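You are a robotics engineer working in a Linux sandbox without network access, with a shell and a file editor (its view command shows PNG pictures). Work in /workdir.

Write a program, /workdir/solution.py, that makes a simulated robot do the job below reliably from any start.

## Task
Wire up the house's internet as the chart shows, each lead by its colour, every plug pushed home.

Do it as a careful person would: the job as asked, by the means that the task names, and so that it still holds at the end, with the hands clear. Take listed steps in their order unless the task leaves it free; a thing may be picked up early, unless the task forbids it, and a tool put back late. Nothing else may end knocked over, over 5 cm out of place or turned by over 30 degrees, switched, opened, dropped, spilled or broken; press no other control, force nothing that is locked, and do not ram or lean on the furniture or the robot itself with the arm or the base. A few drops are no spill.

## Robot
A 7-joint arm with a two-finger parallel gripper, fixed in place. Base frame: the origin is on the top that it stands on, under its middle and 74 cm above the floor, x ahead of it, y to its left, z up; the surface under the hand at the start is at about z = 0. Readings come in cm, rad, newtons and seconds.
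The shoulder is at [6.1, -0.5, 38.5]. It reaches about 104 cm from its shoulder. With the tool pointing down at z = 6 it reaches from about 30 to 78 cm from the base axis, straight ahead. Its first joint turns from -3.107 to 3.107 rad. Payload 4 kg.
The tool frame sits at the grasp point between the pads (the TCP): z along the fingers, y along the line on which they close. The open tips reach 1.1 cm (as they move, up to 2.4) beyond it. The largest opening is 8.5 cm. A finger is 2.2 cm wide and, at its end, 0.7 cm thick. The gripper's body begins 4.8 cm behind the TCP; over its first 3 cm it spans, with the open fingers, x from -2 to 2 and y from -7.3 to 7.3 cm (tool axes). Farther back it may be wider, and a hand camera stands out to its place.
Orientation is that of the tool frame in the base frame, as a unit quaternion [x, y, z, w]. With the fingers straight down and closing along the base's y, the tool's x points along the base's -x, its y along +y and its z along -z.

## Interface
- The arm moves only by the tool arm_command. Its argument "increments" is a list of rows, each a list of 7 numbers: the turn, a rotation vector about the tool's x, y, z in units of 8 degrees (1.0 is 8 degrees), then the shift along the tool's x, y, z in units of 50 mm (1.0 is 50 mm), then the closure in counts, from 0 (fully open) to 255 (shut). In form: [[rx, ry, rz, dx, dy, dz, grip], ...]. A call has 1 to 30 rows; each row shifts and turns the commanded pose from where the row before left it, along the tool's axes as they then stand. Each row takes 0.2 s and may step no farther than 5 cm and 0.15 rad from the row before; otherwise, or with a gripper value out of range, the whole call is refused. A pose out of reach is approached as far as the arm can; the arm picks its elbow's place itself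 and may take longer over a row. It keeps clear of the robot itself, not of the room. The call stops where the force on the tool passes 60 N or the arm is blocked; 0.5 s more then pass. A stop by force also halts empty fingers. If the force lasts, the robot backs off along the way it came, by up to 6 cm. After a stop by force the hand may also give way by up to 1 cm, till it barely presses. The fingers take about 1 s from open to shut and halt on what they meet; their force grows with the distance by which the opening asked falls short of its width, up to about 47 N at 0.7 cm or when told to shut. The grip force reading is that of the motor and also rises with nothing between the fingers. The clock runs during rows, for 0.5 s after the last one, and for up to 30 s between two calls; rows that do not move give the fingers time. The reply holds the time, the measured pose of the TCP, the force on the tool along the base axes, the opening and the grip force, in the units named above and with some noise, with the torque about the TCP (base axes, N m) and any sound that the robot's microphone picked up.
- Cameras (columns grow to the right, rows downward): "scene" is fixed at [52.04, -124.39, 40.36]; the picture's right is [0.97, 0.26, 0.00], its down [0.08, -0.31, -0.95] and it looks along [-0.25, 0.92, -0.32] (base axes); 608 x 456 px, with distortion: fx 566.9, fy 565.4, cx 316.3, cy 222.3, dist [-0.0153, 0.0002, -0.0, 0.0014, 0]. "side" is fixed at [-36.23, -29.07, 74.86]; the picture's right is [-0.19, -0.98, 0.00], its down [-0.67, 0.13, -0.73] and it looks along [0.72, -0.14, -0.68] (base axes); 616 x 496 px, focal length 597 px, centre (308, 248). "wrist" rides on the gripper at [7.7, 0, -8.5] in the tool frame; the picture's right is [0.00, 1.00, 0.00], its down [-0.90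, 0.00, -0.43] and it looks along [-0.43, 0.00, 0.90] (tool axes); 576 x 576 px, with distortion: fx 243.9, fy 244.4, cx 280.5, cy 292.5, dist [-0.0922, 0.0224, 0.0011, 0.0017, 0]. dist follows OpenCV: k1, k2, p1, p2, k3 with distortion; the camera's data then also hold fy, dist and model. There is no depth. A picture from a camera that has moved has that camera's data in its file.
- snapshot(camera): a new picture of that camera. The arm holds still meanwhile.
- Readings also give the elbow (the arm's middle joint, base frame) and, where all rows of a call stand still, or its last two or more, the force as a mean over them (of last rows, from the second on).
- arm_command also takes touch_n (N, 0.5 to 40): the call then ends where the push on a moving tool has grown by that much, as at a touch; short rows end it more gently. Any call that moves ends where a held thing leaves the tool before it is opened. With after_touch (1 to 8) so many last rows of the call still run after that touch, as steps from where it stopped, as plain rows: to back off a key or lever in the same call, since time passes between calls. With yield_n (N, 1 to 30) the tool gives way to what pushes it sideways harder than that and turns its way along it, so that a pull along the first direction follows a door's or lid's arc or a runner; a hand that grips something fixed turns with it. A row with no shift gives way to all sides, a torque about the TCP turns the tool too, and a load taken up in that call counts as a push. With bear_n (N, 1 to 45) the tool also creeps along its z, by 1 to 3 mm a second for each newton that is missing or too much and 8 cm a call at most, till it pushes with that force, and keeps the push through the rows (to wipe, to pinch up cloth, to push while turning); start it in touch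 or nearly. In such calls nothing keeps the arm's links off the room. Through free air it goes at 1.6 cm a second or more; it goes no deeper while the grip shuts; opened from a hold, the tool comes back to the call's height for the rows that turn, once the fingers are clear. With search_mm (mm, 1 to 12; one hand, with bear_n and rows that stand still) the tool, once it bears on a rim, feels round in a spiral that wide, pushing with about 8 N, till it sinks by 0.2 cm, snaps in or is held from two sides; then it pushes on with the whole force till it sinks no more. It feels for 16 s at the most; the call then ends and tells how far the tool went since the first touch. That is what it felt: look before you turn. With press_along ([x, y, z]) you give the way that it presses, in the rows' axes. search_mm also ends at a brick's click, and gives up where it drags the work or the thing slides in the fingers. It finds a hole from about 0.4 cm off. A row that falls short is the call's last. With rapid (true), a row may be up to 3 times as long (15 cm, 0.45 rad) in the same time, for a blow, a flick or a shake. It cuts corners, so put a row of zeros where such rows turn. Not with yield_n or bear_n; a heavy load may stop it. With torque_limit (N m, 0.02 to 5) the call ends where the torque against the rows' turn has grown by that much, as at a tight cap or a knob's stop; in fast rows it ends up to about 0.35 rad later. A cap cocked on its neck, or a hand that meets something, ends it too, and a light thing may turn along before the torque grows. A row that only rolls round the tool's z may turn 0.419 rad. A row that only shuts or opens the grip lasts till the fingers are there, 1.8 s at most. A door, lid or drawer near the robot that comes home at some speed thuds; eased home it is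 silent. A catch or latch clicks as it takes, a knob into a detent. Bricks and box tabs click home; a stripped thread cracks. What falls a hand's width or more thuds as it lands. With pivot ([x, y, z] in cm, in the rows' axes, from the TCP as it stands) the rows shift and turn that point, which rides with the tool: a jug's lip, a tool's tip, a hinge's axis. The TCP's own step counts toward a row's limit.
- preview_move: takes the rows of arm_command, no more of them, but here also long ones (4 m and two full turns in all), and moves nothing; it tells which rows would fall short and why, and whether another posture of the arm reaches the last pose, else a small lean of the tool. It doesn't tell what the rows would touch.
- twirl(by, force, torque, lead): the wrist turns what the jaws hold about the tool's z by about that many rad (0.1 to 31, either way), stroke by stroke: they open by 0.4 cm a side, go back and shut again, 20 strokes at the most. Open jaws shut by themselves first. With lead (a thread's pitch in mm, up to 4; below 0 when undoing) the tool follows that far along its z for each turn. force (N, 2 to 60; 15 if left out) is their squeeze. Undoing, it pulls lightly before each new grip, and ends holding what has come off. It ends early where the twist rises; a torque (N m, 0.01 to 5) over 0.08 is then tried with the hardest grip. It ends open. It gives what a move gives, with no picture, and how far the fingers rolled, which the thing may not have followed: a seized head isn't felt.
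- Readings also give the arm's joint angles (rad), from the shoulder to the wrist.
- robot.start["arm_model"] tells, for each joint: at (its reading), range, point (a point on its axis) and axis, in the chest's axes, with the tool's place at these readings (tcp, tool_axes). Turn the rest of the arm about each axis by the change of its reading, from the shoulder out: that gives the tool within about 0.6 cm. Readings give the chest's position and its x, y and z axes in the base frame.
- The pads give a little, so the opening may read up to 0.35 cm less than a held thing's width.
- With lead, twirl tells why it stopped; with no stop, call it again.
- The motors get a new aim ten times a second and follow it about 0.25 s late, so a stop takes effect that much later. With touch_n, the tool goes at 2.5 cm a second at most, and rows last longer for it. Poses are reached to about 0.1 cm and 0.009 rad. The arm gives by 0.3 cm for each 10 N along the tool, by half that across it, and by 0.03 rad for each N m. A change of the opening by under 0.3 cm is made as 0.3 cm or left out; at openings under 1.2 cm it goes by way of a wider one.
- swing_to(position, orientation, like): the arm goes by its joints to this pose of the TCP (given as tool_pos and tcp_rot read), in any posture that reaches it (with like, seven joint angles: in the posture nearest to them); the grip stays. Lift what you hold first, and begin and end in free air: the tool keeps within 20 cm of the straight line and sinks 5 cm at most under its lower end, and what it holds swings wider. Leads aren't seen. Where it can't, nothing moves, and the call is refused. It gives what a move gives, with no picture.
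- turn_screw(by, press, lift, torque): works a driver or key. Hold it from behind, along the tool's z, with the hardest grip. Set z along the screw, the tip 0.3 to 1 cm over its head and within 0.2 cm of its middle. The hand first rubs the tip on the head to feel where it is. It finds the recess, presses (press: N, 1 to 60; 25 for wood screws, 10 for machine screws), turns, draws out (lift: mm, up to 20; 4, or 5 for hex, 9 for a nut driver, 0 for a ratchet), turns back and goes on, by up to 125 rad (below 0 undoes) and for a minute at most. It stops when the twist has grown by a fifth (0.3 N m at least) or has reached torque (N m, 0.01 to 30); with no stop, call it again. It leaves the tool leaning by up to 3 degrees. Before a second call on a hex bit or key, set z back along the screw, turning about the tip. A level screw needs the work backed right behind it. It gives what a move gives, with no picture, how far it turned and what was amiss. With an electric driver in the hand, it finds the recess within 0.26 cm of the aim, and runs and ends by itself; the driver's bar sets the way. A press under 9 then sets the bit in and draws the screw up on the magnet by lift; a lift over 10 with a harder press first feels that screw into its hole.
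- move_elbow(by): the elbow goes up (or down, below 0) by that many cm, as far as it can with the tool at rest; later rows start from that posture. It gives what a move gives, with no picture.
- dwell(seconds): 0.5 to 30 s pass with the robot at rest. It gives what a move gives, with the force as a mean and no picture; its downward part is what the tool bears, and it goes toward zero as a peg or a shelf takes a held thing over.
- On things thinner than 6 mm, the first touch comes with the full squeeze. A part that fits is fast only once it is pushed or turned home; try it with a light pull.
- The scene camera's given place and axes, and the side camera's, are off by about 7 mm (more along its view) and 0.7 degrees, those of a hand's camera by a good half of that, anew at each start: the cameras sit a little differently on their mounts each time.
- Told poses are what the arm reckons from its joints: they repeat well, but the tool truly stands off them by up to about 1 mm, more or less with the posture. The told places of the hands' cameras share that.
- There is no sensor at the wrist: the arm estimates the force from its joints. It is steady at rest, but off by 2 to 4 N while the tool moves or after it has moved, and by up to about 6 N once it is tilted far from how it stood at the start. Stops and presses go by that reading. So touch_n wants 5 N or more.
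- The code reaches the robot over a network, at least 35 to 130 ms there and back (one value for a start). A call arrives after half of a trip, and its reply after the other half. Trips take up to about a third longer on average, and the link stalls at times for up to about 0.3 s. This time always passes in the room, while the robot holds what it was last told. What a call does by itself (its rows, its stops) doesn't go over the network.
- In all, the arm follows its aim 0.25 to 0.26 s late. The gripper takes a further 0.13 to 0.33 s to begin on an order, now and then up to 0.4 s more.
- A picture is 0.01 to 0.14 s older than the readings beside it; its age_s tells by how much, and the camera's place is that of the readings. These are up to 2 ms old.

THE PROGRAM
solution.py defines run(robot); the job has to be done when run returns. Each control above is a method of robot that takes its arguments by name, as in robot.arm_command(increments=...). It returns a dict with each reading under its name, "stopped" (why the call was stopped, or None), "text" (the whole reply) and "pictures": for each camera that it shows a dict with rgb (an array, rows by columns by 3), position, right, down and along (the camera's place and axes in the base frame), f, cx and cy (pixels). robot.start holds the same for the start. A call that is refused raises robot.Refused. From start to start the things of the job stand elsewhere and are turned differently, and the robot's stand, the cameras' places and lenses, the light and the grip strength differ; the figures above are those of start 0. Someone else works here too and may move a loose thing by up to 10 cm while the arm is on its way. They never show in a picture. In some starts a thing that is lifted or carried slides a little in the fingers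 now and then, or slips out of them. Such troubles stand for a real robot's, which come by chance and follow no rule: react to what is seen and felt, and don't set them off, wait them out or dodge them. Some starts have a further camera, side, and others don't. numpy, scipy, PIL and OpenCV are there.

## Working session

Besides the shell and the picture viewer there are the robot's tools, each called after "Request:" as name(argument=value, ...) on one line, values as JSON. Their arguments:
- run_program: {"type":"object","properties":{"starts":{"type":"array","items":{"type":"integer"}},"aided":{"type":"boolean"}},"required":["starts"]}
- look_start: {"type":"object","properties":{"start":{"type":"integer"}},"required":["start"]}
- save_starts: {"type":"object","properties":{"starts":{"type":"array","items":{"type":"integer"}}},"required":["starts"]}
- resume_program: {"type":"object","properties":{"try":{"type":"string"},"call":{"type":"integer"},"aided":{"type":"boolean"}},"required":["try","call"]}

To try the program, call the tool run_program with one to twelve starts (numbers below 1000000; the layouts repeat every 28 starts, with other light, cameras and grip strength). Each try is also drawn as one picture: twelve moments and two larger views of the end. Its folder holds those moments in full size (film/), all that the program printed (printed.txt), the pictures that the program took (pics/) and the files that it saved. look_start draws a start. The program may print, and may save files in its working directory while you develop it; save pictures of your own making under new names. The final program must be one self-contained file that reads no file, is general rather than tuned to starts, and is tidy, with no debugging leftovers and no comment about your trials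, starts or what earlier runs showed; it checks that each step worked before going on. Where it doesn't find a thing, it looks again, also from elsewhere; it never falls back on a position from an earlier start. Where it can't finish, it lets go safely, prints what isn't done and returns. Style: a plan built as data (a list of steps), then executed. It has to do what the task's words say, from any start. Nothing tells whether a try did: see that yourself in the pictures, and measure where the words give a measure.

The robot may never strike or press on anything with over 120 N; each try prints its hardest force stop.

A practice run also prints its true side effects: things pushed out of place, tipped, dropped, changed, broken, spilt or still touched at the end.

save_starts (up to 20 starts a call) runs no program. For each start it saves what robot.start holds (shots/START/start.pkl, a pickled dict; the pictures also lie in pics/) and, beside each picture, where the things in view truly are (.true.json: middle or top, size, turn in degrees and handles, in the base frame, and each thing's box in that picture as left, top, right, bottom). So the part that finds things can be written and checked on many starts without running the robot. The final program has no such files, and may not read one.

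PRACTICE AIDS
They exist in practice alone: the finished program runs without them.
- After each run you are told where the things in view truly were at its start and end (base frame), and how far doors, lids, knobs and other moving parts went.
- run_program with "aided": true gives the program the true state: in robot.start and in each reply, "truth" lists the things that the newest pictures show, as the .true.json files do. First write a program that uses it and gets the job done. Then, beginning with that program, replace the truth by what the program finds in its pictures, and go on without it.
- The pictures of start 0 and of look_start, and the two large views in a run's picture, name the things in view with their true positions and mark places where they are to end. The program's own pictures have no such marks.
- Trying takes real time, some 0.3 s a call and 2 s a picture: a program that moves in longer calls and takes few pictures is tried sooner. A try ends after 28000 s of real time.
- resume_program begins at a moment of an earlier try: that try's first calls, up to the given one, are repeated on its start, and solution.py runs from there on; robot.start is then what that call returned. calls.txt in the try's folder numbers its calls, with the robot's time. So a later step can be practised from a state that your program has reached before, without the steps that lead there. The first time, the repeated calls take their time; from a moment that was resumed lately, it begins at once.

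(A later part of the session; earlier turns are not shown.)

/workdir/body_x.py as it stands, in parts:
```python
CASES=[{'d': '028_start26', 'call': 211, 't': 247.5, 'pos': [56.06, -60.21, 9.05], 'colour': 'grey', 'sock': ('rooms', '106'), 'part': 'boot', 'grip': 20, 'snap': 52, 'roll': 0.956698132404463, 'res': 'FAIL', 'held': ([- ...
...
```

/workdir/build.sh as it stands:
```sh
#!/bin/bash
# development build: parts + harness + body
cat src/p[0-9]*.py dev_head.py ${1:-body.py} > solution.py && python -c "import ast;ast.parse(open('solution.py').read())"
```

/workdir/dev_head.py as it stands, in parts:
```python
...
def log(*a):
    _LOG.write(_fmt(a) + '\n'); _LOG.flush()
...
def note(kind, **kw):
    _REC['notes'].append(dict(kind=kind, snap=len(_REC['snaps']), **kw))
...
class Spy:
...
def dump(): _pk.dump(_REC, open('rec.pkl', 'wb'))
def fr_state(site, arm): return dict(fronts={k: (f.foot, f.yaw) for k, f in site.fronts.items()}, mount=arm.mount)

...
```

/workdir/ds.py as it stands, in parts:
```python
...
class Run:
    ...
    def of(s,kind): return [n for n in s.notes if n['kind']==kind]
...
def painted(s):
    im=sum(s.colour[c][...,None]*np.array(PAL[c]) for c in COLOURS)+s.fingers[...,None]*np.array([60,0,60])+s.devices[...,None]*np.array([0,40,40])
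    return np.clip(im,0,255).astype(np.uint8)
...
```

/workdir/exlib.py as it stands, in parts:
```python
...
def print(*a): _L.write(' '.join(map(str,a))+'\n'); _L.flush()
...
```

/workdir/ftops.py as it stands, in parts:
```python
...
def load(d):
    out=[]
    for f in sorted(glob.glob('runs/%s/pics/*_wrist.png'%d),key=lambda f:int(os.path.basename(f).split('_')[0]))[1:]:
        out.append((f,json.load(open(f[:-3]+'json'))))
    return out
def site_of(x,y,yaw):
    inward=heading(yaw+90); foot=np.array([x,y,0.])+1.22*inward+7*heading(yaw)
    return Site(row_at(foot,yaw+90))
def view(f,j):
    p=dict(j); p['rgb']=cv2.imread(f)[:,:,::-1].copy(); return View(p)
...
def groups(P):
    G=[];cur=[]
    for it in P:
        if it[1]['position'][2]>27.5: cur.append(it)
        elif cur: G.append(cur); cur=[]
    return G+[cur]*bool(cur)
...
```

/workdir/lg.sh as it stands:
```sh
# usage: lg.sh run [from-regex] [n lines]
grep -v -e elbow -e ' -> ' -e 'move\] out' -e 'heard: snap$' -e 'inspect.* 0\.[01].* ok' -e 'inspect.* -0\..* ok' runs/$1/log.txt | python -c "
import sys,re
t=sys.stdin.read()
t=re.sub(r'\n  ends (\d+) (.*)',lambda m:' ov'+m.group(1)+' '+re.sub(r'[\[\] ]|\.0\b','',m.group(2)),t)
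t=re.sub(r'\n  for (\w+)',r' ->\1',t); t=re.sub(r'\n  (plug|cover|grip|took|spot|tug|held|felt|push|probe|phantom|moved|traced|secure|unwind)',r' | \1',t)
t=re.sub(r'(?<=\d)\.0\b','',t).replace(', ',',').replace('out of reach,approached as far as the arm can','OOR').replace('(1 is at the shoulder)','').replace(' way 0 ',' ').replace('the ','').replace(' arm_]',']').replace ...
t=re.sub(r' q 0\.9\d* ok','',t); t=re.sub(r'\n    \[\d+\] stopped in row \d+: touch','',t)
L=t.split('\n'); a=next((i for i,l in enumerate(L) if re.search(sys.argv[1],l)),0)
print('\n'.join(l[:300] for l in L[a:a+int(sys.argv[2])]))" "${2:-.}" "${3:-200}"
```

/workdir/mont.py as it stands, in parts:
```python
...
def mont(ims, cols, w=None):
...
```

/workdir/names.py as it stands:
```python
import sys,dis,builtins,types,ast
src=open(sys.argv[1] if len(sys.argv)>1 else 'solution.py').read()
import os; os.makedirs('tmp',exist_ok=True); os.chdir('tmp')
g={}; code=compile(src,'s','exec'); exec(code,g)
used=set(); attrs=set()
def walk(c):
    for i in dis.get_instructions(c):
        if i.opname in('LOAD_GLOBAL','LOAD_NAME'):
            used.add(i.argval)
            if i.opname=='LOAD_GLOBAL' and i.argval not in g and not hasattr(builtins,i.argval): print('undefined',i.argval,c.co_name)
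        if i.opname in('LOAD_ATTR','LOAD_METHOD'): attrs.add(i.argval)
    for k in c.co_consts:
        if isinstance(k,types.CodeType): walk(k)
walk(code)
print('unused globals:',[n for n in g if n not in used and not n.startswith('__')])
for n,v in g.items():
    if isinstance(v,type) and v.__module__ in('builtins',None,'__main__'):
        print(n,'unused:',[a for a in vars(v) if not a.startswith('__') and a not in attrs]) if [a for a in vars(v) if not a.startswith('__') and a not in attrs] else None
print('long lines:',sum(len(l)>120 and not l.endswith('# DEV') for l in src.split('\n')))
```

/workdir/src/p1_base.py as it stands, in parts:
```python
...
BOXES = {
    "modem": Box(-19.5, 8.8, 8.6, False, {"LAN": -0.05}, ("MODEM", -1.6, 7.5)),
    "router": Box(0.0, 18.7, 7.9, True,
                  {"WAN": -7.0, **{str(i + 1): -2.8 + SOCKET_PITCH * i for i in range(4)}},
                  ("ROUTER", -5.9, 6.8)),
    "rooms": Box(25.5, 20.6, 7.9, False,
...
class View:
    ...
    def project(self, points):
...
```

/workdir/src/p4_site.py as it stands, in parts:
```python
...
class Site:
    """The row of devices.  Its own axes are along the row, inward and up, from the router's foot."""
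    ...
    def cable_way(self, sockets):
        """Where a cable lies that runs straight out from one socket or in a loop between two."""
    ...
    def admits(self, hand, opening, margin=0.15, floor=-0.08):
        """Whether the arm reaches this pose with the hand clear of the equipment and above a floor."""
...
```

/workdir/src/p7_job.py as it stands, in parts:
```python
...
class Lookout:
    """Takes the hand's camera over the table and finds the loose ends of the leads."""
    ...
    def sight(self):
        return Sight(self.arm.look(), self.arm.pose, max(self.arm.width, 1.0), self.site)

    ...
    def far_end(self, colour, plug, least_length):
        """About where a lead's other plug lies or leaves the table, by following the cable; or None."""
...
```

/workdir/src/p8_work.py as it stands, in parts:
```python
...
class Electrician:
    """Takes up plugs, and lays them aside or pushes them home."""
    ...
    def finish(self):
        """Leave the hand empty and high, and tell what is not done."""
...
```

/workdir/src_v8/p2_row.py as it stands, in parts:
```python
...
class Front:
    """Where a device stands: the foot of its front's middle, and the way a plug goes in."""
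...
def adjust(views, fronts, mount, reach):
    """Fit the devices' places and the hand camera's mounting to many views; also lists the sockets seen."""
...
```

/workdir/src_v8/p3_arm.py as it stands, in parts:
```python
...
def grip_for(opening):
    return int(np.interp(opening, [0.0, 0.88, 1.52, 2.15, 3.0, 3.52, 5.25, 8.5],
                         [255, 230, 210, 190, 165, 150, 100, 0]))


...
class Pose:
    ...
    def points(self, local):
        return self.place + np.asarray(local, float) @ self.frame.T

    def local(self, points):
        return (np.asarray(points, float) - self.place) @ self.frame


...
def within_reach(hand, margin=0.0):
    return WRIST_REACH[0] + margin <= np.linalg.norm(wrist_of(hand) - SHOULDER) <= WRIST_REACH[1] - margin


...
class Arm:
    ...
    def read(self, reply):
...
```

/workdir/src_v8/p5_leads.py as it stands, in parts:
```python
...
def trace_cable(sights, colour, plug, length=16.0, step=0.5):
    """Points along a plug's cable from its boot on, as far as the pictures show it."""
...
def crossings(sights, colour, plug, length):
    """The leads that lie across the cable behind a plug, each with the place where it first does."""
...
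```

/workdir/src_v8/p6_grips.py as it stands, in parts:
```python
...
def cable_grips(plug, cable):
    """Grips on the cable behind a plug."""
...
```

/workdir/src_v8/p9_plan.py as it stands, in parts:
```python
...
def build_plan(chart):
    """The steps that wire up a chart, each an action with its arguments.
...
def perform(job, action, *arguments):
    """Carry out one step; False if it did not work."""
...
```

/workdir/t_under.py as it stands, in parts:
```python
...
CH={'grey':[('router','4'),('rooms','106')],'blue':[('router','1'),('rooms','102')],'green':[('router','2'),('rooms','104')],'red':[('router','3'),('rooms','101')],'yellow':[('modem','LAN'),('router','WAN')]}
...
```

```bash
cd /workdir && rm body_x.py && cat > mkres.py <<'EOF'
# resume bodies for runs without a log: mkres.py "[(run,WANx,WANy,yaw,call,[seated labels])]"
from ftops import *
from t_under import CH
out=[]
for d,x,y,yaw,call,seated in eval(sys.argv[1]):
    P=load(d); site=site_of(x,y,yaw); G=groups(P)
    low=[it for it in P[:14] if it[1]['position'][2]<27.5]; views=[view(*it) for it in low]
    fronts,mount=site.fronts,np.zeros(6)
    for reach in (1.3,.4,.25): fronts,mount,seen=adjust(views,fronts,mount,reach)
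    t=float(open('runs/%s/calls.txt'%d).read().split('\n')[call-1].split()[1])
    print(d,len(views),len(seen),np.round(fronts['router'].foot,2),t)
    out.append(dict(t=t,fronts={k:(f.foot.tolist(),float(f.yaw)) for k,f in fronts.items()},mount=mount.tolist(),
        seated={s:c for c,ss in CH.items() for s in ss if s[1] in seated}))
open('body_r.py','w').write('CASES=%r\nCH=%r\n'%(out,{k:tuple(v) for k,v in CH.items()})+'''
def run(robot):
    robot=Spy(robot); job=Electrician(robot); arm=job.arm
    c=min(CASES,key=lambda c:abs(c['t']-robot.start['t']))
    job.site=Site({k:Front(BOXES[k],np.array(v[0]),v[1]) for k,v in c['fronts'].items()})
    job.lookout=Lookout(arm,job.site); job.seated=job.lookout.seated; job.seated.update(c['seated']); job.snapped=set(c['seated'])
    job.chart=job.site.chart=CH; arm.mount=np.array(c['mount']); arm.grip=grip_for(2.7)
    note("site", **fr_state(job.site, arm))
    job.lookout.last_seen.update(green=-15,yellow=-12,red=20,grey=20,blue=10)
    try:
        for step in build_plan(job.chart): perform(job,*step)
    except Exception:
        import traceback; log("FATAL", traceback.format_exc())
    job.finish(); log("END seated", len(job.seated), "snapped", len(job.snapped)); dump()
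''')
EOF
python mkres.py "[('043_start1006',30.9,-28.5,-45,314,['WAN','102','106']),('043_start1003',23.8,-28.4,-45,717,['WAN','102','106','1','4']),('043_start1009',34.5,-24.9,-45,411,['WAN','102','106','1','4'])]" && ./build.sh body_r.py; sed -n 314p runs/043_start1006/calls.txt; sed -n 717p runs/043_start1003/calls.txt; sed -n 411p runs/043_start1009/calls.txt
```

```text
043_start1006 9 51 [ 36.77 -32.57  -0.04] 380.9
043_start1003 9 54 [ 29.62 -32.51  -0.  ] 866.6
043_start1009 9 55 [ 4.024e+01 -2.899e+01 -3.000e-02] 525.8
314 380.9 s arm_command
717 866.6 s arm_command
411 525.8 s arm_command
```

Request:
resume_program(try="043_start1006", call=314, aided=true)

```text
start 1006: the program ran to its end; ended at 1819 s after 1213 calls; force stops 0; side effects: none; picture: runs/044_start1006/film.png
truly, at the start (base frame, cm): yellow lead middle [17.7, -39.8, 0.4]; yellow plug middle [24.9, -29.4, 0.7], turned -53.0 degrees; yellow plug middle [29.7, -35.8, 0.7], turned -53.0 degrees; blue lead middle [29.1, -57.4, 0.5]; blue plug middle [34.8, -46.0, 0.7], turned -45.0 degrees; blue plug middle [40.3, -51.8, 0.7], turned -46.0 degrees; green lead middle [9.8, -32.5, 0.4]; green plug middle [10.9, -19.9, 0.7], turned -23.0 degrees; green plug middle [18.2, -23.1, 0.7], turned -23.0 degrees; red lead middle [41.9, -75.6, 0.3]; red plug middle [46.8, -64.0, 0.7], turned -42.0 degrees; red plug middle [52.8, -69.3, 0.7], turned -42.0 degrees; grey lead middle [29.3, -52.2, 0.4]; grey plug middle [33.8, -41.2, 0.7], turned -46.0 degrees; grey plug middle [40.8, -45.4, 0.7], turned -43.0 degrees
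truly, at the end (base frame, cm): yellow lead middle [18.3, -32.4, 1.8]; yellow plug middle [22.1, -19.6, 3.4], turned -45.0 degrees; yellow plug middle [30.9, -28.5, 3.4], turned -45.0 degrees; blue lead middle [34.7, -47.1, 1.7]; blue plug middle [33.9, -31.4, 3.4], turned -46.0 degrees; blue plug middle [50.4, -47.9, 3.4], turned -46.0 degrees; green lead middle [38.6, -50.3, 2.4]; green plug middle [36.3, -33.8, 3.4], turned -45.0 degrees; green plug middle [55.1, -52.6, 3.4], turned -45.0 degrees; red lead middle [35.1, -49.1, 1.7]; red plug middle [38.6, -36.1, 3.4], turned -45.0 degrees; red plug middle [48.1, -45.6, 3.4], turned -45.0 degrees; grey lead middle [42.7, -68.8, 1.9]; grey plug middle [26.3, -70.5, -7.4], turned 56.0 degrees; grey plug middle [59.7, -57.3, 3.4], turned -47.0 degrees; wiring chart middle [57.6, -18.3, 13.3], turned -38.0 degrees
grey lead: the plug lies out of the hand's reach
grey lead: the plug lies out of the hand's reach
grey lead: the plug lies out of the hand's reach
grey lead: the plug lies out of the hand's reach
grey lead: the plug lies out of the hand's reach
grey lead: the plug is not where it was seen
grey lead: the plug lies out of the hand's reach
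grey lead: the plug lies out of the hand's reach
grey lead: the plug lies out of the hand's reach
grey lead: the plug lies out of the hand's reach
grey lead: the plug lies out of the hand's reach
grey lead: the plug lies out of the hand's reach
grey lead: the plug lies out of the hand's reach
grey lead: the plug lies out of the hand's reach
grey lead: the plug lies out of the hand's reach
grey lead: the plug lies out of the hand's reach
grey lead: the plug lies out of the hand's reach
grey lead: the plug lies out of the hand's reach
grey lead: the plug lies out of the hand's reach
grey lead: the plug lies out of the hand's reach
grey lead: the plug lies out of the hand's reach
grey lead: the plug lies out of the hand's reach
grey lead: the plug lies out of the hand's reach
grey lead: the plug lies out of the hand's reach
Not done: grey lead into router 4
```

Request:
resume_program(try="043_start1003", call=717, aided=true)

```text
start 1003: the program ran to its end; ended at 3842 s after 2340 calls; force stops 0; side effects: none; picture: runs/045_start1003/film.png
truly, at the start (base frame, cm): yellow lead middle [7.1, -43.9, 0.4]; yellow plug middle [14.1, -34.9, 0.7], turned 152.0 degrees; yellow plug middle [18.1, -41.0, 1.1], turned 94.0 degrees; blue lead middle [16.9, -59.2, 0.4]; blue plug middle [23.8, -48.2, 0.7], turned -50.0 degrees; blue plug middle [28.3, -54.8, 0.8], turned -48.0 degrees; green lead middle [-0.3, -29.9, 0.4]; green plug middle [3.4, -17.5, 0.7], turned -34.0 degrees; green plug middle [9.6, -22.7, 0.7], turned -34.0 degrees; red lead middle [29.6, -60.2, 0.4]; red plug middle [38.8, -51.9, 0.7], turned -68.0 degrees; red plug middle [42.3, -59.1, 0.7], turned -66.0 degrees; grey lead middle [18.6, -47.5, 0.5]; grey plug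 middle [26.3, -37.5, 0.7], turned -58.0 degrees; grey plug middle [30.5, -44.3, 0.7], turned -58.0 degrees
truly, at the end (base frame, cm): yellow lead middle [12.0, -31.3, 2.2]; yellow plug middle [15.0, -19.6, 3.4], turned 135.0 degrees; yellow plug middle [23.8, -28.4, 3.4], turned 134.0 degrees; blue lead middle [27.6, -47.1, 1.6]; blue plug middle [26.8, -31.5, 3.4], turned -44.0 degrees; blue plug middle [43.3, -47.9, 3.4], turned -46.0 degrees; green lead middle [33.0, -51.0, 2.1]; green plug middle [29.2, -33.8, 3.4], turned -44.0 degrees; green plug middle [48.0, -52.6, 3.4], turned -46.0 degrees; red lead middle [25.3, -68.5, -5.6]; red plug middle [34.1, -57.7, 2.1], turned 46.0 degrees; red plug middle [24.2, -70.6, -23.5], turned -169.0 degrees; grey lead middle [35.9, -54.5, 2.3]; grey plug middle [33.9, -38.5, 3.4], turned -43.0 degrees; grey plug middle [52.6, -57.2, 3.4], turned -47.0 degrees; wiring chart middle [46.2, -16.6, 13.3], turned -39.0 degrees
red lead: the plug does not go in
red lead: the plug does not go in
red lead: the plug is not where it was seen
red lead: the plug is not where it was seen
red lead: the plug does not go in
red lead: the plug does not go in
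red lead: the plug does not go in
Not done: red lead into router 3; red lead into rooms 101
```

Request:
resume_program(try="043_start1009", call=411, aided=true)

```text
start 1009: the program ran to its end; ended at 1213 s after 517 calls; force stops 0; side effects: none; picture: runs/046_start1009/film.png
truly, at the start (base frame, cm): yellow lead middle [22.9, -35.5, 0.5]; yellow plug middle [25.9, -23.5, 0.8], turned -32.0 degrees; yellow plug middle [33.7, -28.1, 0.7], turned -40.0 degrees; blue lead middle [41.3, -60.5, 0.6]; blue plug middle [45.7, -48.2, 0.7], turned -37.0 degrees; blue plug middle [51.3, -53.7, 0.8], turned -35.0 degrees; green lead middle [16.5, -30.9, 0.5]; green plug middle [16.0, -17.9, 0.7], turned -14.0 degrees; green plug middle [23.5, -21.0, 0.7], turned -15.0 degrees; red lead middle [46.1, -69.0, 0.6]; red plug middle [55.0, -60.0, 0.7], turned -61.0 degrees; red plug middle [58.1, -66.4, 0.7], turned -58.0 degrees; grey lead middle [30.9, -49.7, 0.4]; grey plug middle [36.7, -38.5, 0.7], turned -46.0 degrees; grey plug middle [42.2, -44.2, 0.7], turned -46.0 degrees; wiring chart middle [60.6, -16.0, 13.3], turned -36.0 degrees
truly, at the end (base frame, cm): yellow lead middle [21.9, -28.8, 1.8]; yellow plug middle [25.6, -16.1, 3.4], turned -45.0 degrees; yellow plug middle [34.5, -24.9, 3.4], turned -45.0 degrees; blue lead middle [37.6, -42.4, 1.8]; blue plug middle [37.4, -27.9, 3.4], turned -45.0 degrees; blue plug middle [53.9, -44.4, 3.4], turned -47.0 degrees; green lead middle [42.2, -46.7, 1.9]; green plug middle [39.8, -30.2, 3.3], turned -45.0 degrees; green plug middle [58.6, -49.1, 3.4], turned -46.0 degrees; red lead middle [41.6, -42.9, 2.9]; red plug middle [42.1, -32.6, 3.4], turned -44.0 degrees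; red plug middle [51.6, -42.1, 3.4], turned -45.0 degrees; grey lead middle [46.6, -51.2, 1.8]; grey plug middle [44.5, -34.9, 3.4], turned -44.0 degrees; grey plug middle [63.2, -53.7, 3.4], turned -47.0 degrees; wiring chart middle [60.6, -16.0, 13.3], turned -36.0 degrees
red lead: the plug does not go in
All ten plugs are home.
```

```bash
cd /workdir; ls runs | tail -3; ./lg.sh 044_start1006 . 14 | cut -c1-260; echo ------; ./lg.sh 045_start1003 . 26 | cut -c1-300; echo -----; ./lg.sh 046_start1009 . 8 | cut -c1-260
```

```text
044_start1006
045_start1003
046_start1009
grey t 389 snap 4 call 12  | traced 26.5 [30.4,-28.55,2.87] | traced 26.5 [30.4,-28.55,2.87] | traced 26 [30.82,-28.26,2.81] | traced 26 [30.82,-28.26,2.81] ov6 31,-28TRACED ->4 | phantom 0.31
  TROUBLE plug lies out of hand's reach [24.8,-28.1,10.1]
grey t 424 snap 9 call 34  | unwind [-1.7,1.16,-0.64,1.32,0.19,0.26,-0.94] | traced 26.5 [30.48,-28.5,2.79] | traced 26.5 [30.37,-28.56,2.89] | traced 26.5 [30.37,-28.56,2.89] | traced 26.5 [30.37,-28.56,2.89] ov6 30,-29TRACED ->4 | phantom 0.33
  TROUBLE plug lies out of hand's reach [24.4,-28.4,10.1]
grey t 472 snap 18 call 71  | traced 26.5 [30.41,-28.58,2.71] | traced 26.5 [30.39,-28.57,2.77] | traced 26.5 [30.36,-28.57,2.85] | traced 26.5 [30.36,-28.57,2.85] ov6 30,-29TRACED ->4 | phantom 0.31
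  TROUBLE plug lies out of hand's reach [24.3,-28.3,9.9]
grey t 510 snap 27 call 105  | traced 26.5 [30.22,-28.31,3.51] | traced 26.5 [30.33,-28.54,2.97] | traced 26.5 [30.42,-28.57,2.79] | traced 26.5 [30.42,-28.57,2.79] ov6 30,-29TRACED ->4 | phantom 0.32
  TROUBLE plug lies out of hand's reach [24.5,-28.3,10]
grey t 549 snap 36 call 139  | traced 26.5 [30.74,-28.56,2.27] | traced 26.5 [30.55,-28.54,2.62] | traced 26.5 [30.38,-28.55,2.92] | traced 26.5 [30.55,-28.56,2.64] ov6 31,-29TRACED ->4 | phantom 0.32
  TROUBLE plug lies out of hand's reach [24.6,-28.3,9.8]
grey t 587 snap 45 call 173  | traced 26.5 [30.7,-28.58,2.33] | traced 26.5 [30.33,-28.51,3.05] | traced 26.5 [30.51,-28.58,2.66] ov6 36,-18 ->4 | phantom 0.42
  TROUBLE plug is not where it was seen [28.9,-16.5,9.5]
grey t 625 snap 54 call 207  | traced 26.5 [30.54,-28.37,2.98] | traced 26.5 [30.39,-28.57,2.8] | traced 26.5 [30.39,-28.58,2.81] | traced 26.5 [30.39,-28.58,2.81] ov6 30,-29TRACED ->4 | phantom 0.31
  TROUBLE plug lies out of hand's reach [24.4,-28.3,10]
------
  traced 4 [3.46,-28.43,0.8] | traced 4 [3.46,-28.43,0.8] | traced 4 [3.42,-28.43,0.7] | traced 4 [3.46,-28.43,0.8] ov7 6,-23,4,-28
red t 888 snap 7 call 21  | traced 4 [3.46,-28.43,0.8] | traced 4 [3.46,-28.43,0.8] | traced 4 [3.46,-28.43,0.8] ov6 6,-23,4,-28 ->3 | plug [5.6,-22.5,0.8] [-23,-1,18] q 0.89 TRUE d=[-0.13,-0.2,0.12] yaw+24 tilt89 | grip 0 body in cost 0   | took 1.4 | spot [-0.5,-22.5] -25 c 0.81
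red t 926 snap 11 call 45  | traced 3.5 [-2.83,-28.47,0.7] | traced 3.5 [-2.83,-28.47,0.7] | traced 3.5 [-2.83,-28.47,0.7] | traced 3.5 [-2.83,-28.47,0.7] | traced 3.5 [-2.83,-28.47,0.7] | traced 3.5 [-2.83,-28.47,0.7] | traced 3.5 [-2.83,-28.47,0.7] | traced 3.5 [-2.83,-28.47,0.7] | traced 3.5 [-2.
red t 1007 snap 27 call 105  | traced 3.5 [-12.36,-28.22,0.7] | traced 3.5 [-12.36,-28.21,0.8] | traced 3.5 [-12.36,-28.21,0.8] | traced 3.5 [-12.36,-28.21,0.8] | traced 3.5 [-12.36,-28.22,0.7] | traced 3.5 [-12.4,-28.21,0.7] | traced 3.5 [-12.36,-28.21,0.85] | traced 3.5 [-12.36,-28.21,0.8] | trace
red t 1084 snap 43 call 165  | unwind [-3.06,1.32,-1,2.13,0.34,0.52,-0.15] | traced 10 [-14.49,-28.52,0.31] | traced 10 [-14.51,-28.3,0.4] | traced 10 [-14.51,-28.31,0.4] | traced 10 [-14.51,-28.31,0.4] | traced 10 [-14.51,-28.32,0.4] | traced 10 [-14.51,-28.32,0.45] | traced 10 [-14.51,-28.32,0.4] 
red t 1161 snap 59 call 228  | traced 10 [-21.54,-28.28,0.4] | traced 10 [-21.54,-28.27,0.38] | traced 10 [-21.54,-28.27,0.38] | traced 10 [-21.54,-28.27,0.38] | traced 10 [-21.53,-28.28,0.43] | traced 10 [-21.53,-28.31,0.47] | traced 10 [-21.53,-28.29,0.47] | traced 10 [-21.58,-28.27,0.39] | traced
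  TROUBLE plug does not go in [16.9,-6.1,5.5] | spot [-0.6,-10.5] 0 c 1.7
red t 1431 snap 76 call 437  | traced 12.5 [1.57,-28.2,0.45] | traced 12.5 [1.57,-28.2,0.5] | traced 12.5 [1.61,-28.17,0.46] | traced 12.5 [1.61,-28.17,0.46] ov6 -0,-14,2,-28TRACED ->101 | plug [-0.4,-13.7,0.8] [7,-3,15] q 0.9 TRUE d=[-0.14,-0.14,0.08] yaw-21 tilt90 | cover 0.2 | grip 17 boot in cos
  TROUBLE plug does not go in [17.1,-6.2,5.7] | spot [7.1,-12] 0 c 0.94
red t 1671 snap 87 call 632  | traced 14.5 [8.56,-28.57,0.99] | traced 14.5 [8.51,-28.36,0.94] | traced 14.5 [8.48,-28.59,0.99] ov6 7,-12,8,-17 ->101 | phantom 0.36
  TROUBLE plug is not where it was seen [4.1,-17.2,9.1]
red t 1709 snap 96 call 666  | traced 14.5 [8.48,-28.58,0.99] | traced 14.5 [8.52,-28.57,0.99] | traced 14.5 [8.48,-28.58,0.94] | traced 14.5 [8.48,-28.58,0.94] ov6 7,-12,8,-29TRACED ->101 | plug [6.9,-12.1,0.8] [9,-7,10] q 0.9 TRUE d=[-0.08,-0.2,0.03] yaw+59 tilt90 | grip 3 body in cost 1.11   | to
red t 1781 snap 111 call 726 ASIDE | traced 7 [13.27,-28.39,1.03] | traced 7 [13.2,-28.38,1.27] | traced 7 [13.2,-28.38,1.27] | traced 7 [13.2,-28.38,1.27] | traced 7 [13.2,-28.38,1.27] | traced 7 [13.2,-28.37,1.17] | traced 7 [13.21,-28.37,1.17] | traced 7 [13.2,-28.38,1.27] | traced 7 [13.2,-28.38
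green t 1855 snap 126 call 786  ov2 -21,-7,-29,-8 ->104 | plug [-21.2,-7.2,0.6] [10,1,-1] q 0.88 ok | grip 0 body in cost 0  
green t 1924 snap 132 call 826  ov2 -1,-19 ->2 | plug [-1,-19.1,0.7] [69,2,-5] | cover 0.1 | grip 3 body in cost 0.66 way 0.09 slide [ 0.5 -1.9]  | push 0.4 21  | push 0.47 24  | push 1.21 39  | probe 0 0.28 | secure 0.34 TRUE d=[-0.41,-0.11,-0.05] yaw-0 tilt89
  askew? 0.81 [-0.01,0.05,0.13] | push 1.37 23 snap
yellow t 2049 snap 145 call 926  ov2 -14,-7 ->LAN | plug [-13.8,-7.2,1.1] [65,11,-20] q 0.91 TRUE d=[-0.15,-0.06,0.06] yaw+4 tilt79 | grip 2 body in cost 0.06   | push 0.4 18  | push 1.45 30 snap | probe 0 -0.28 | unwind [-2.12,0.78,-0.7,2.33,0.35,0.48,-1.18]
  inspect grey 4 0.02 TRUE d=[0,-0.16,-0.05] yaw+1 tilt90 | traced 4 [13.21,-28.3,0.9] | traced 4 [13.21,-28.3,0.85] | traced 4 [13.21,-28.29,0.8] ov6 15,-23,14,-28
red t 2165 snap 166 call 1022  | traced 4 [13.21,-28.29,0.8] | traced 4 [13.21,-28.29,0.8] | traced 4 [13.21,-28.29,0.8] ov6 15,-23,14,-28 ->3 | plug [14.9,-22.4,0.8] [-20,-1,19] q 0.89 TRUE d=[-0.14,-0.18,0.14] yaw+35 tilt88 | grip 0 body in cost 0   | took 1.4 | spot [8.9,-21] -25 c 0.61
red t 2204 snap 170 call 1048  | traced 4 [6.26,-28.45,0.7] | traced 4 [6.26,-28.45,0.7] | traced 4 [6.26,-28.44,0.75] ov6 8,-23,7,-28 ->3 | plug [8.5,-22.6,0.8] [-21,-1,-6] q 0.89 TRUE d=[-0.11,0.01,0.06] yaw+46 tilt88 | grip 1 body in cost 0.32   | took 1.4 | spot [-2,-16.5] -25 c 0.79
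    [1087] OOR: row 2 (row 2: joint 6 at its end ; short by 0.8 cm and 0 r
    [1088] OOR: row 2 (row 2: joint 6 at its end ; short by 0.7 cm and 0 r
    [1089] OOR: row 3 (row 3: joint 6 at its end ; short by 0.3 cm and 0.035
    [1091] OOR: row 4 (row 4: joint 6 at its end ; short by 0.4 cm and 0.017
    [1092] OOR: row 1 (row 1: joint 6 at its end ; short by 0.6 cm and 0.017
red t 2258 snap 180 call 1093  | traced 10.5 [-5.05,-28.33,0.31] | traced 10.5 [-5.05,-28.33,0.31] | traced 10.5 [-5.05,-28.34,0.36] ov6 -3,-16,-4,-21 ->3 | plug [-3.5,-15.9,0.7] [-8,1,12] q 0.89 TRUE d=[-0.18,-0.13,0.1] yaw+90 tilt89 | grip 2 body in cost 0.56   | took 1.4 | spot [-8,-13.5] 0 c 0.7
-----
  ends 2 [[23,-23],[24,-17]] 
red t 532 snap 3 call 9  ov2 23,-23,24,-17 ->3 | plug [24.2,-16.8,1.2] [-39,12,15] | grip 1 body in cost 0.15   | took 1.72 | spot [16.7,-21] -25 c 0.88
red t 568 snap 7 call 33  ov2 21,-28,21,-24 ->3 | plug [20.3,-23.6,1.3] [-62,18,26] q 0.74 TRUE d=[0.04,-0,0.05] yaw-10 tilt72 | grip 0 body in cost 0.25   | held TRUE d=[0.04,0.04,-0.2] yaw+1 tilt95 | push 0.17 13  | push 0.2 14  | push 0.02 12  | push -0.02 
  TROUBLE plug does not go in [3.8,-4.3,5.4] | spot [5.5,-10.5] 0 c 0.66
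red t 694 snap 14 call 128  ov2 10,-25,5,-10 ->3 | plug [5.4,-10.8,2] [-1,-7,-4] q 0.75 ok | grip 2 body in cost 0.57  
red t 744 snap 21 call 169  | unwind [-1.5,1.05,-0.9,1.64,0.58,0.82,-1.84] ov2 9,-25 ->101 | plug [9.4,-24.8,0.7] [-169,0,3] q 0.85 ok | grip 53 body SHIFT cost 1.6   | spot [9.3,-21] -50 c 1.5
red t 794 snap 27 call 205  ov2 6,-26 ->101 | plug [6.3,-25.6,1.3] [-130,13,9] q 0.88 ok | grip 57 boot SHIFT cost 1.8   | spot [16.8,-21] -50 c 1.68
red t 838 snap 33 call 235  ov2 16,-25 ->101 | plug [15.6,-24.6,1.3] [-85,18,25] q 0.93 TRUE d=[-0,0.06,0.05] yaw-8 tilt72 | grip 0 body in cost 0.25   | push 0.27 16  | push 0.37 20  | push 0.09 15  | push 0.04 13  | probe 0.16 0 ov2 -25,-9,-18,-6 ov2 -15,-6
```

```bash
cd /workdir && cat > t_h1.py <<'EOF'
from t_under import *
r=Run('044_start1006'); print(len(r.files),len(r.snaps), [os.path.basename(f) for f in r.files[:3]])
r.sight(0); r.site.chart={k:tuple(v) for k,v in CH.items()}
print([round(s['pic']['position'][2]) for s in r.snaps[:10]])
L=Lookout(None,r.site); L.overviews={i:r.sight(i) for i in range(6)}
seat=r.site.seat(('rooms','106')); L.seated={('rooms','106'):'grey'}
cab=trace_cable(list(L.overviews.values()),'grey',seat,42); print(r.site.pose.local(cab)[::4].round(1).tolist())
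rough=L.far_end('grey',seat,10); close=[r.sight(i) for i in range(6,9)]
c=trace_cable(close,'grey',rough); print(len(c), r.site.pose.local(c)[::3].round(1).tolist())
c2=trace_cable(close+list(L.overviews.values()),'grey',seat,42); print(r.site.pose.local(c2)[::4].round(1).tolist())
print([ (r.site.pose.local((rough@g.hand).place).round(1).tolist(), r.site.admits(rough@g.hand,g.opening), within_reach(rough@g.hand)) for g in cable_grips(rough,c)][:8])
ims=[]
for s in close:
    im=s.view.rgb[:,:,::-1].copy(); p=painted(s)
    for q in s.view.project(c2): cv2.circle(im,tuple(int(v) for v in q),1,(255,0,255),-1)
    ims+= [cv2.resize(im,None,fx=.6,fy=.6,interpolation=cv2.INTER_AREA),cv2.resize(p,None,fx=.6,fy=.6,interpolation=cv2.INTER_AREA)]
cv2.imwrite('tmp/a.png',mont(ims[::2]+ims[1::2],3))
r=Run('046_start1009'); r.sight(0); r.site.chart={k:tuple(v) for k,v in CH.items()}
e=r.of('examine')[0]; plug=Pose(e['place'],e['frame']); print(e['snap'],[round(s['pic']['position'][2]) for s in r.snaps[:7]])
way=r.site.cable_way(CH['grey']); print([cv2.pointPolygonTest(way,r.site.pose.local(plug.points([x,0,0]))[:2].tolist(),True) for x in (0,1,2.5)])
print(crossings([r.sight(i) for i in range(3)],'red',plug,9.0),crossings([r.sight(i) for i in range(3,6)],'red',plug,9.0))
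EOF
python t_h1.py
```

```text
305 305 ['357_wrist.png', '360_wrist.png', '363_wrist.png']
[34, 34, 33, 29, 34, 34, 20, 21, 16, 33]
[[33.8, -3.8, 3.4], [33.6, -5.8, 3.4], [33.4, -7.8, 3.3], [33.4, -9.8, 3.1], [33.3, -11.8, 2.9], [33.4, -13.8, 2.8], [33.8, -15.7, 2.9], [34.2, -17.6, 3.3], [34.1, -19.6, 3.5], [33.8, -21.6, 3.6], [33.4, -23.5, 3.7], [32.5, -25.3, 3.6], [31.6, -27.1, 3.3], [30.5, -28.6, 2.6], [29.3, -29.8, 1.7], [27.8, -30.9, 0.8], [26.0, -31.5, 0.3], [24.1, -31.5, 0.5]]
  traced 26.0 [ 30.82 -28.26   2.81]
24 [[32.1, -26.1, 2.8], [32.8, -24.8, 3.1], [33.4, -23.4, 3.4], [33.8, -22.0, 3.6], [34.0, -20.5, 3.6], [34.2, -19.0, 3.5], [34.2, -17.6, 3.2], [34.0, -16.1, 2.9]]
[[33.8, -3.8, 3.4], [33.6, -5.8, 3.4], [33.4, -7.8, 3.3], [33.4, -9.8, 3.1], [33.3, -11.8, 2.9], [33.5, -13.8, 2.7], [33.8, -15.7, 2.9], [34.3, -17.6, 3.2], [34.1, -19.6, 3.4], [33.8, -21.6, 3.7], [33.3, -23.5, 3.8], [32.4, -25.3, 3.7], [31.5, -27.0, 3.4], [30.3, -28.5, 2.9], [29.2, -29.8, 1.9], [28.0, -30.9, 0.6]]
[([33.0, -24.3, 4.8], False, np.False_), ([33.0, -24.3, 4.8], False, np.False_), ([33.4, -23.4, 5.0], False, np.False_), ([33.4, -23.4, 5.0], False, np.False_), ([33.7, -22.5, 5.2], False, np.False_), ([33.7, -22.5, 5.2], False, np.False_), ([33.8, -21.5, 5.3], False, np.False_), ([33.8, -21.5, 5.3], False, np.False_)]
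6 [34, 33, 34, 18, 20, 16, 18]
[-1.193126926484986, -0.7707026224485276, -0.24834893254249857]
{} {}
```

View /workdir/tmp/a.png

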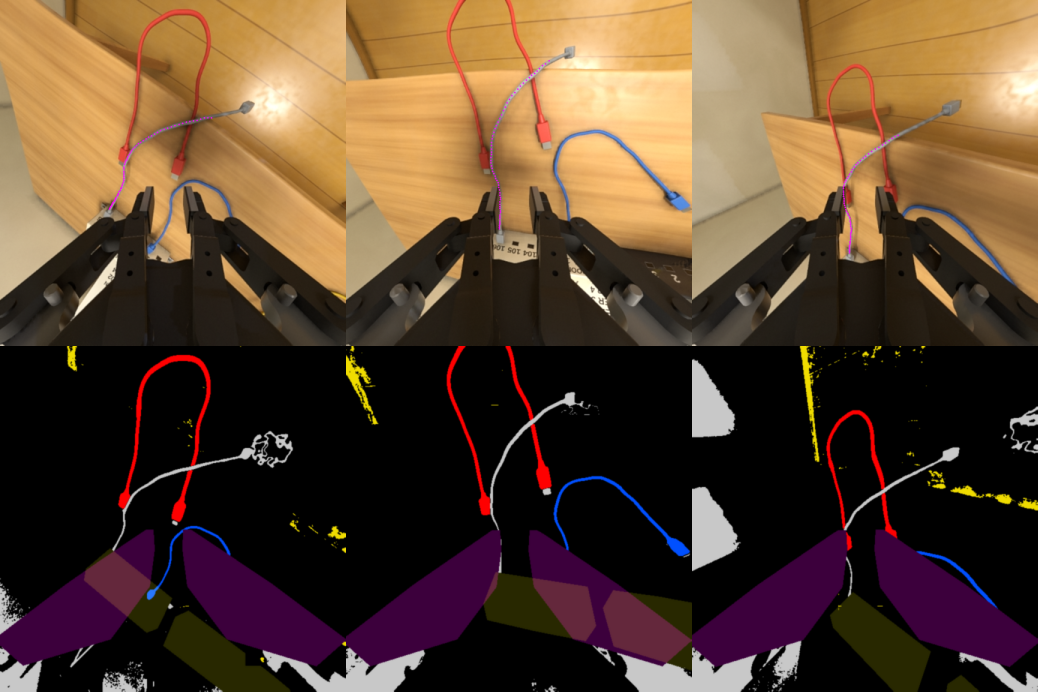

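```bash
cd /workdir && ls && wc -l src/* && cat final.sh build.sh
```

```text
ba0.py
body.py
body_c.py
body_map.tmpl
body_push.py
body_push.tmpl
body_r.py
body_t.py
build.sh
camlib.py
cases.pkl
cases.py
dev_head.py
ds.py
exlib.py
final.sh
ftops.py
ins.py
last.sh
lay.py
lg.sh
mkbody.py
mkcases.py
mkpush.py
mkres.py
mont.py
names.py
pics
runs
shots
shots.py
show.py
solution.py
src
src_v1
src_v2
src_v3
src_v4
src_v5
src_v6
src_v7
src_v8
start0
sub.py
sumy.py
t_a.py
t_c.py
t_col.py
t_d.py
t_e.py
t_edge.py
t_f.py
t_g.py
t_geo.py
t_h.py
t_h1.py
t_j.py
t_k.py
t_l.py
t_m.py
t_n.py
t_o.py
t_p.py
t_push.py
t_q.py
t_r.py
t_row.py
t_s21.py
t_snap.py
t_sv.py
t_tilt.py
t_tr.py
t_under.py
t_under2.py
t_under3.py
t_under4.py
tex0.py
tmp
tops.py
   158 src/p1_base.py
   211 src/p2_row.py
   205 src/p3_arm.py
   133 src/p4_site.py
    60 src/p4b_chart.py
   333 src/p5_leads.py
   115 src/p6_grips.py
   235 src/p7_job.py
   580 src/p8_work.py
    48 src/p9_plan.py
  2078 total
#!/bin/bash
# final build: the parts without the development lines
cat src/p[0-9]*.py | grep -v '# DEV$' > solution.py && python names.py solution.py && python -m pyflakes solution.py 2>/dev/null
grep -n -w -e log -e note -e trace -e dump -e Spy -e _REC -e vs_truth -e truth -e open solution.py | grep -v -e 'np\.log' -e 'log(red'
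awk 'length>120{print FILENAME": "FNR": "$0}' solution.py
#!/bin/bash
# development build: parts + harness + body
cat src/p[0-9]*.py dev_head.py ${1:-body.py} > solution.py && python -c "import ast;ast.parse(open('solution.py').read())"
```

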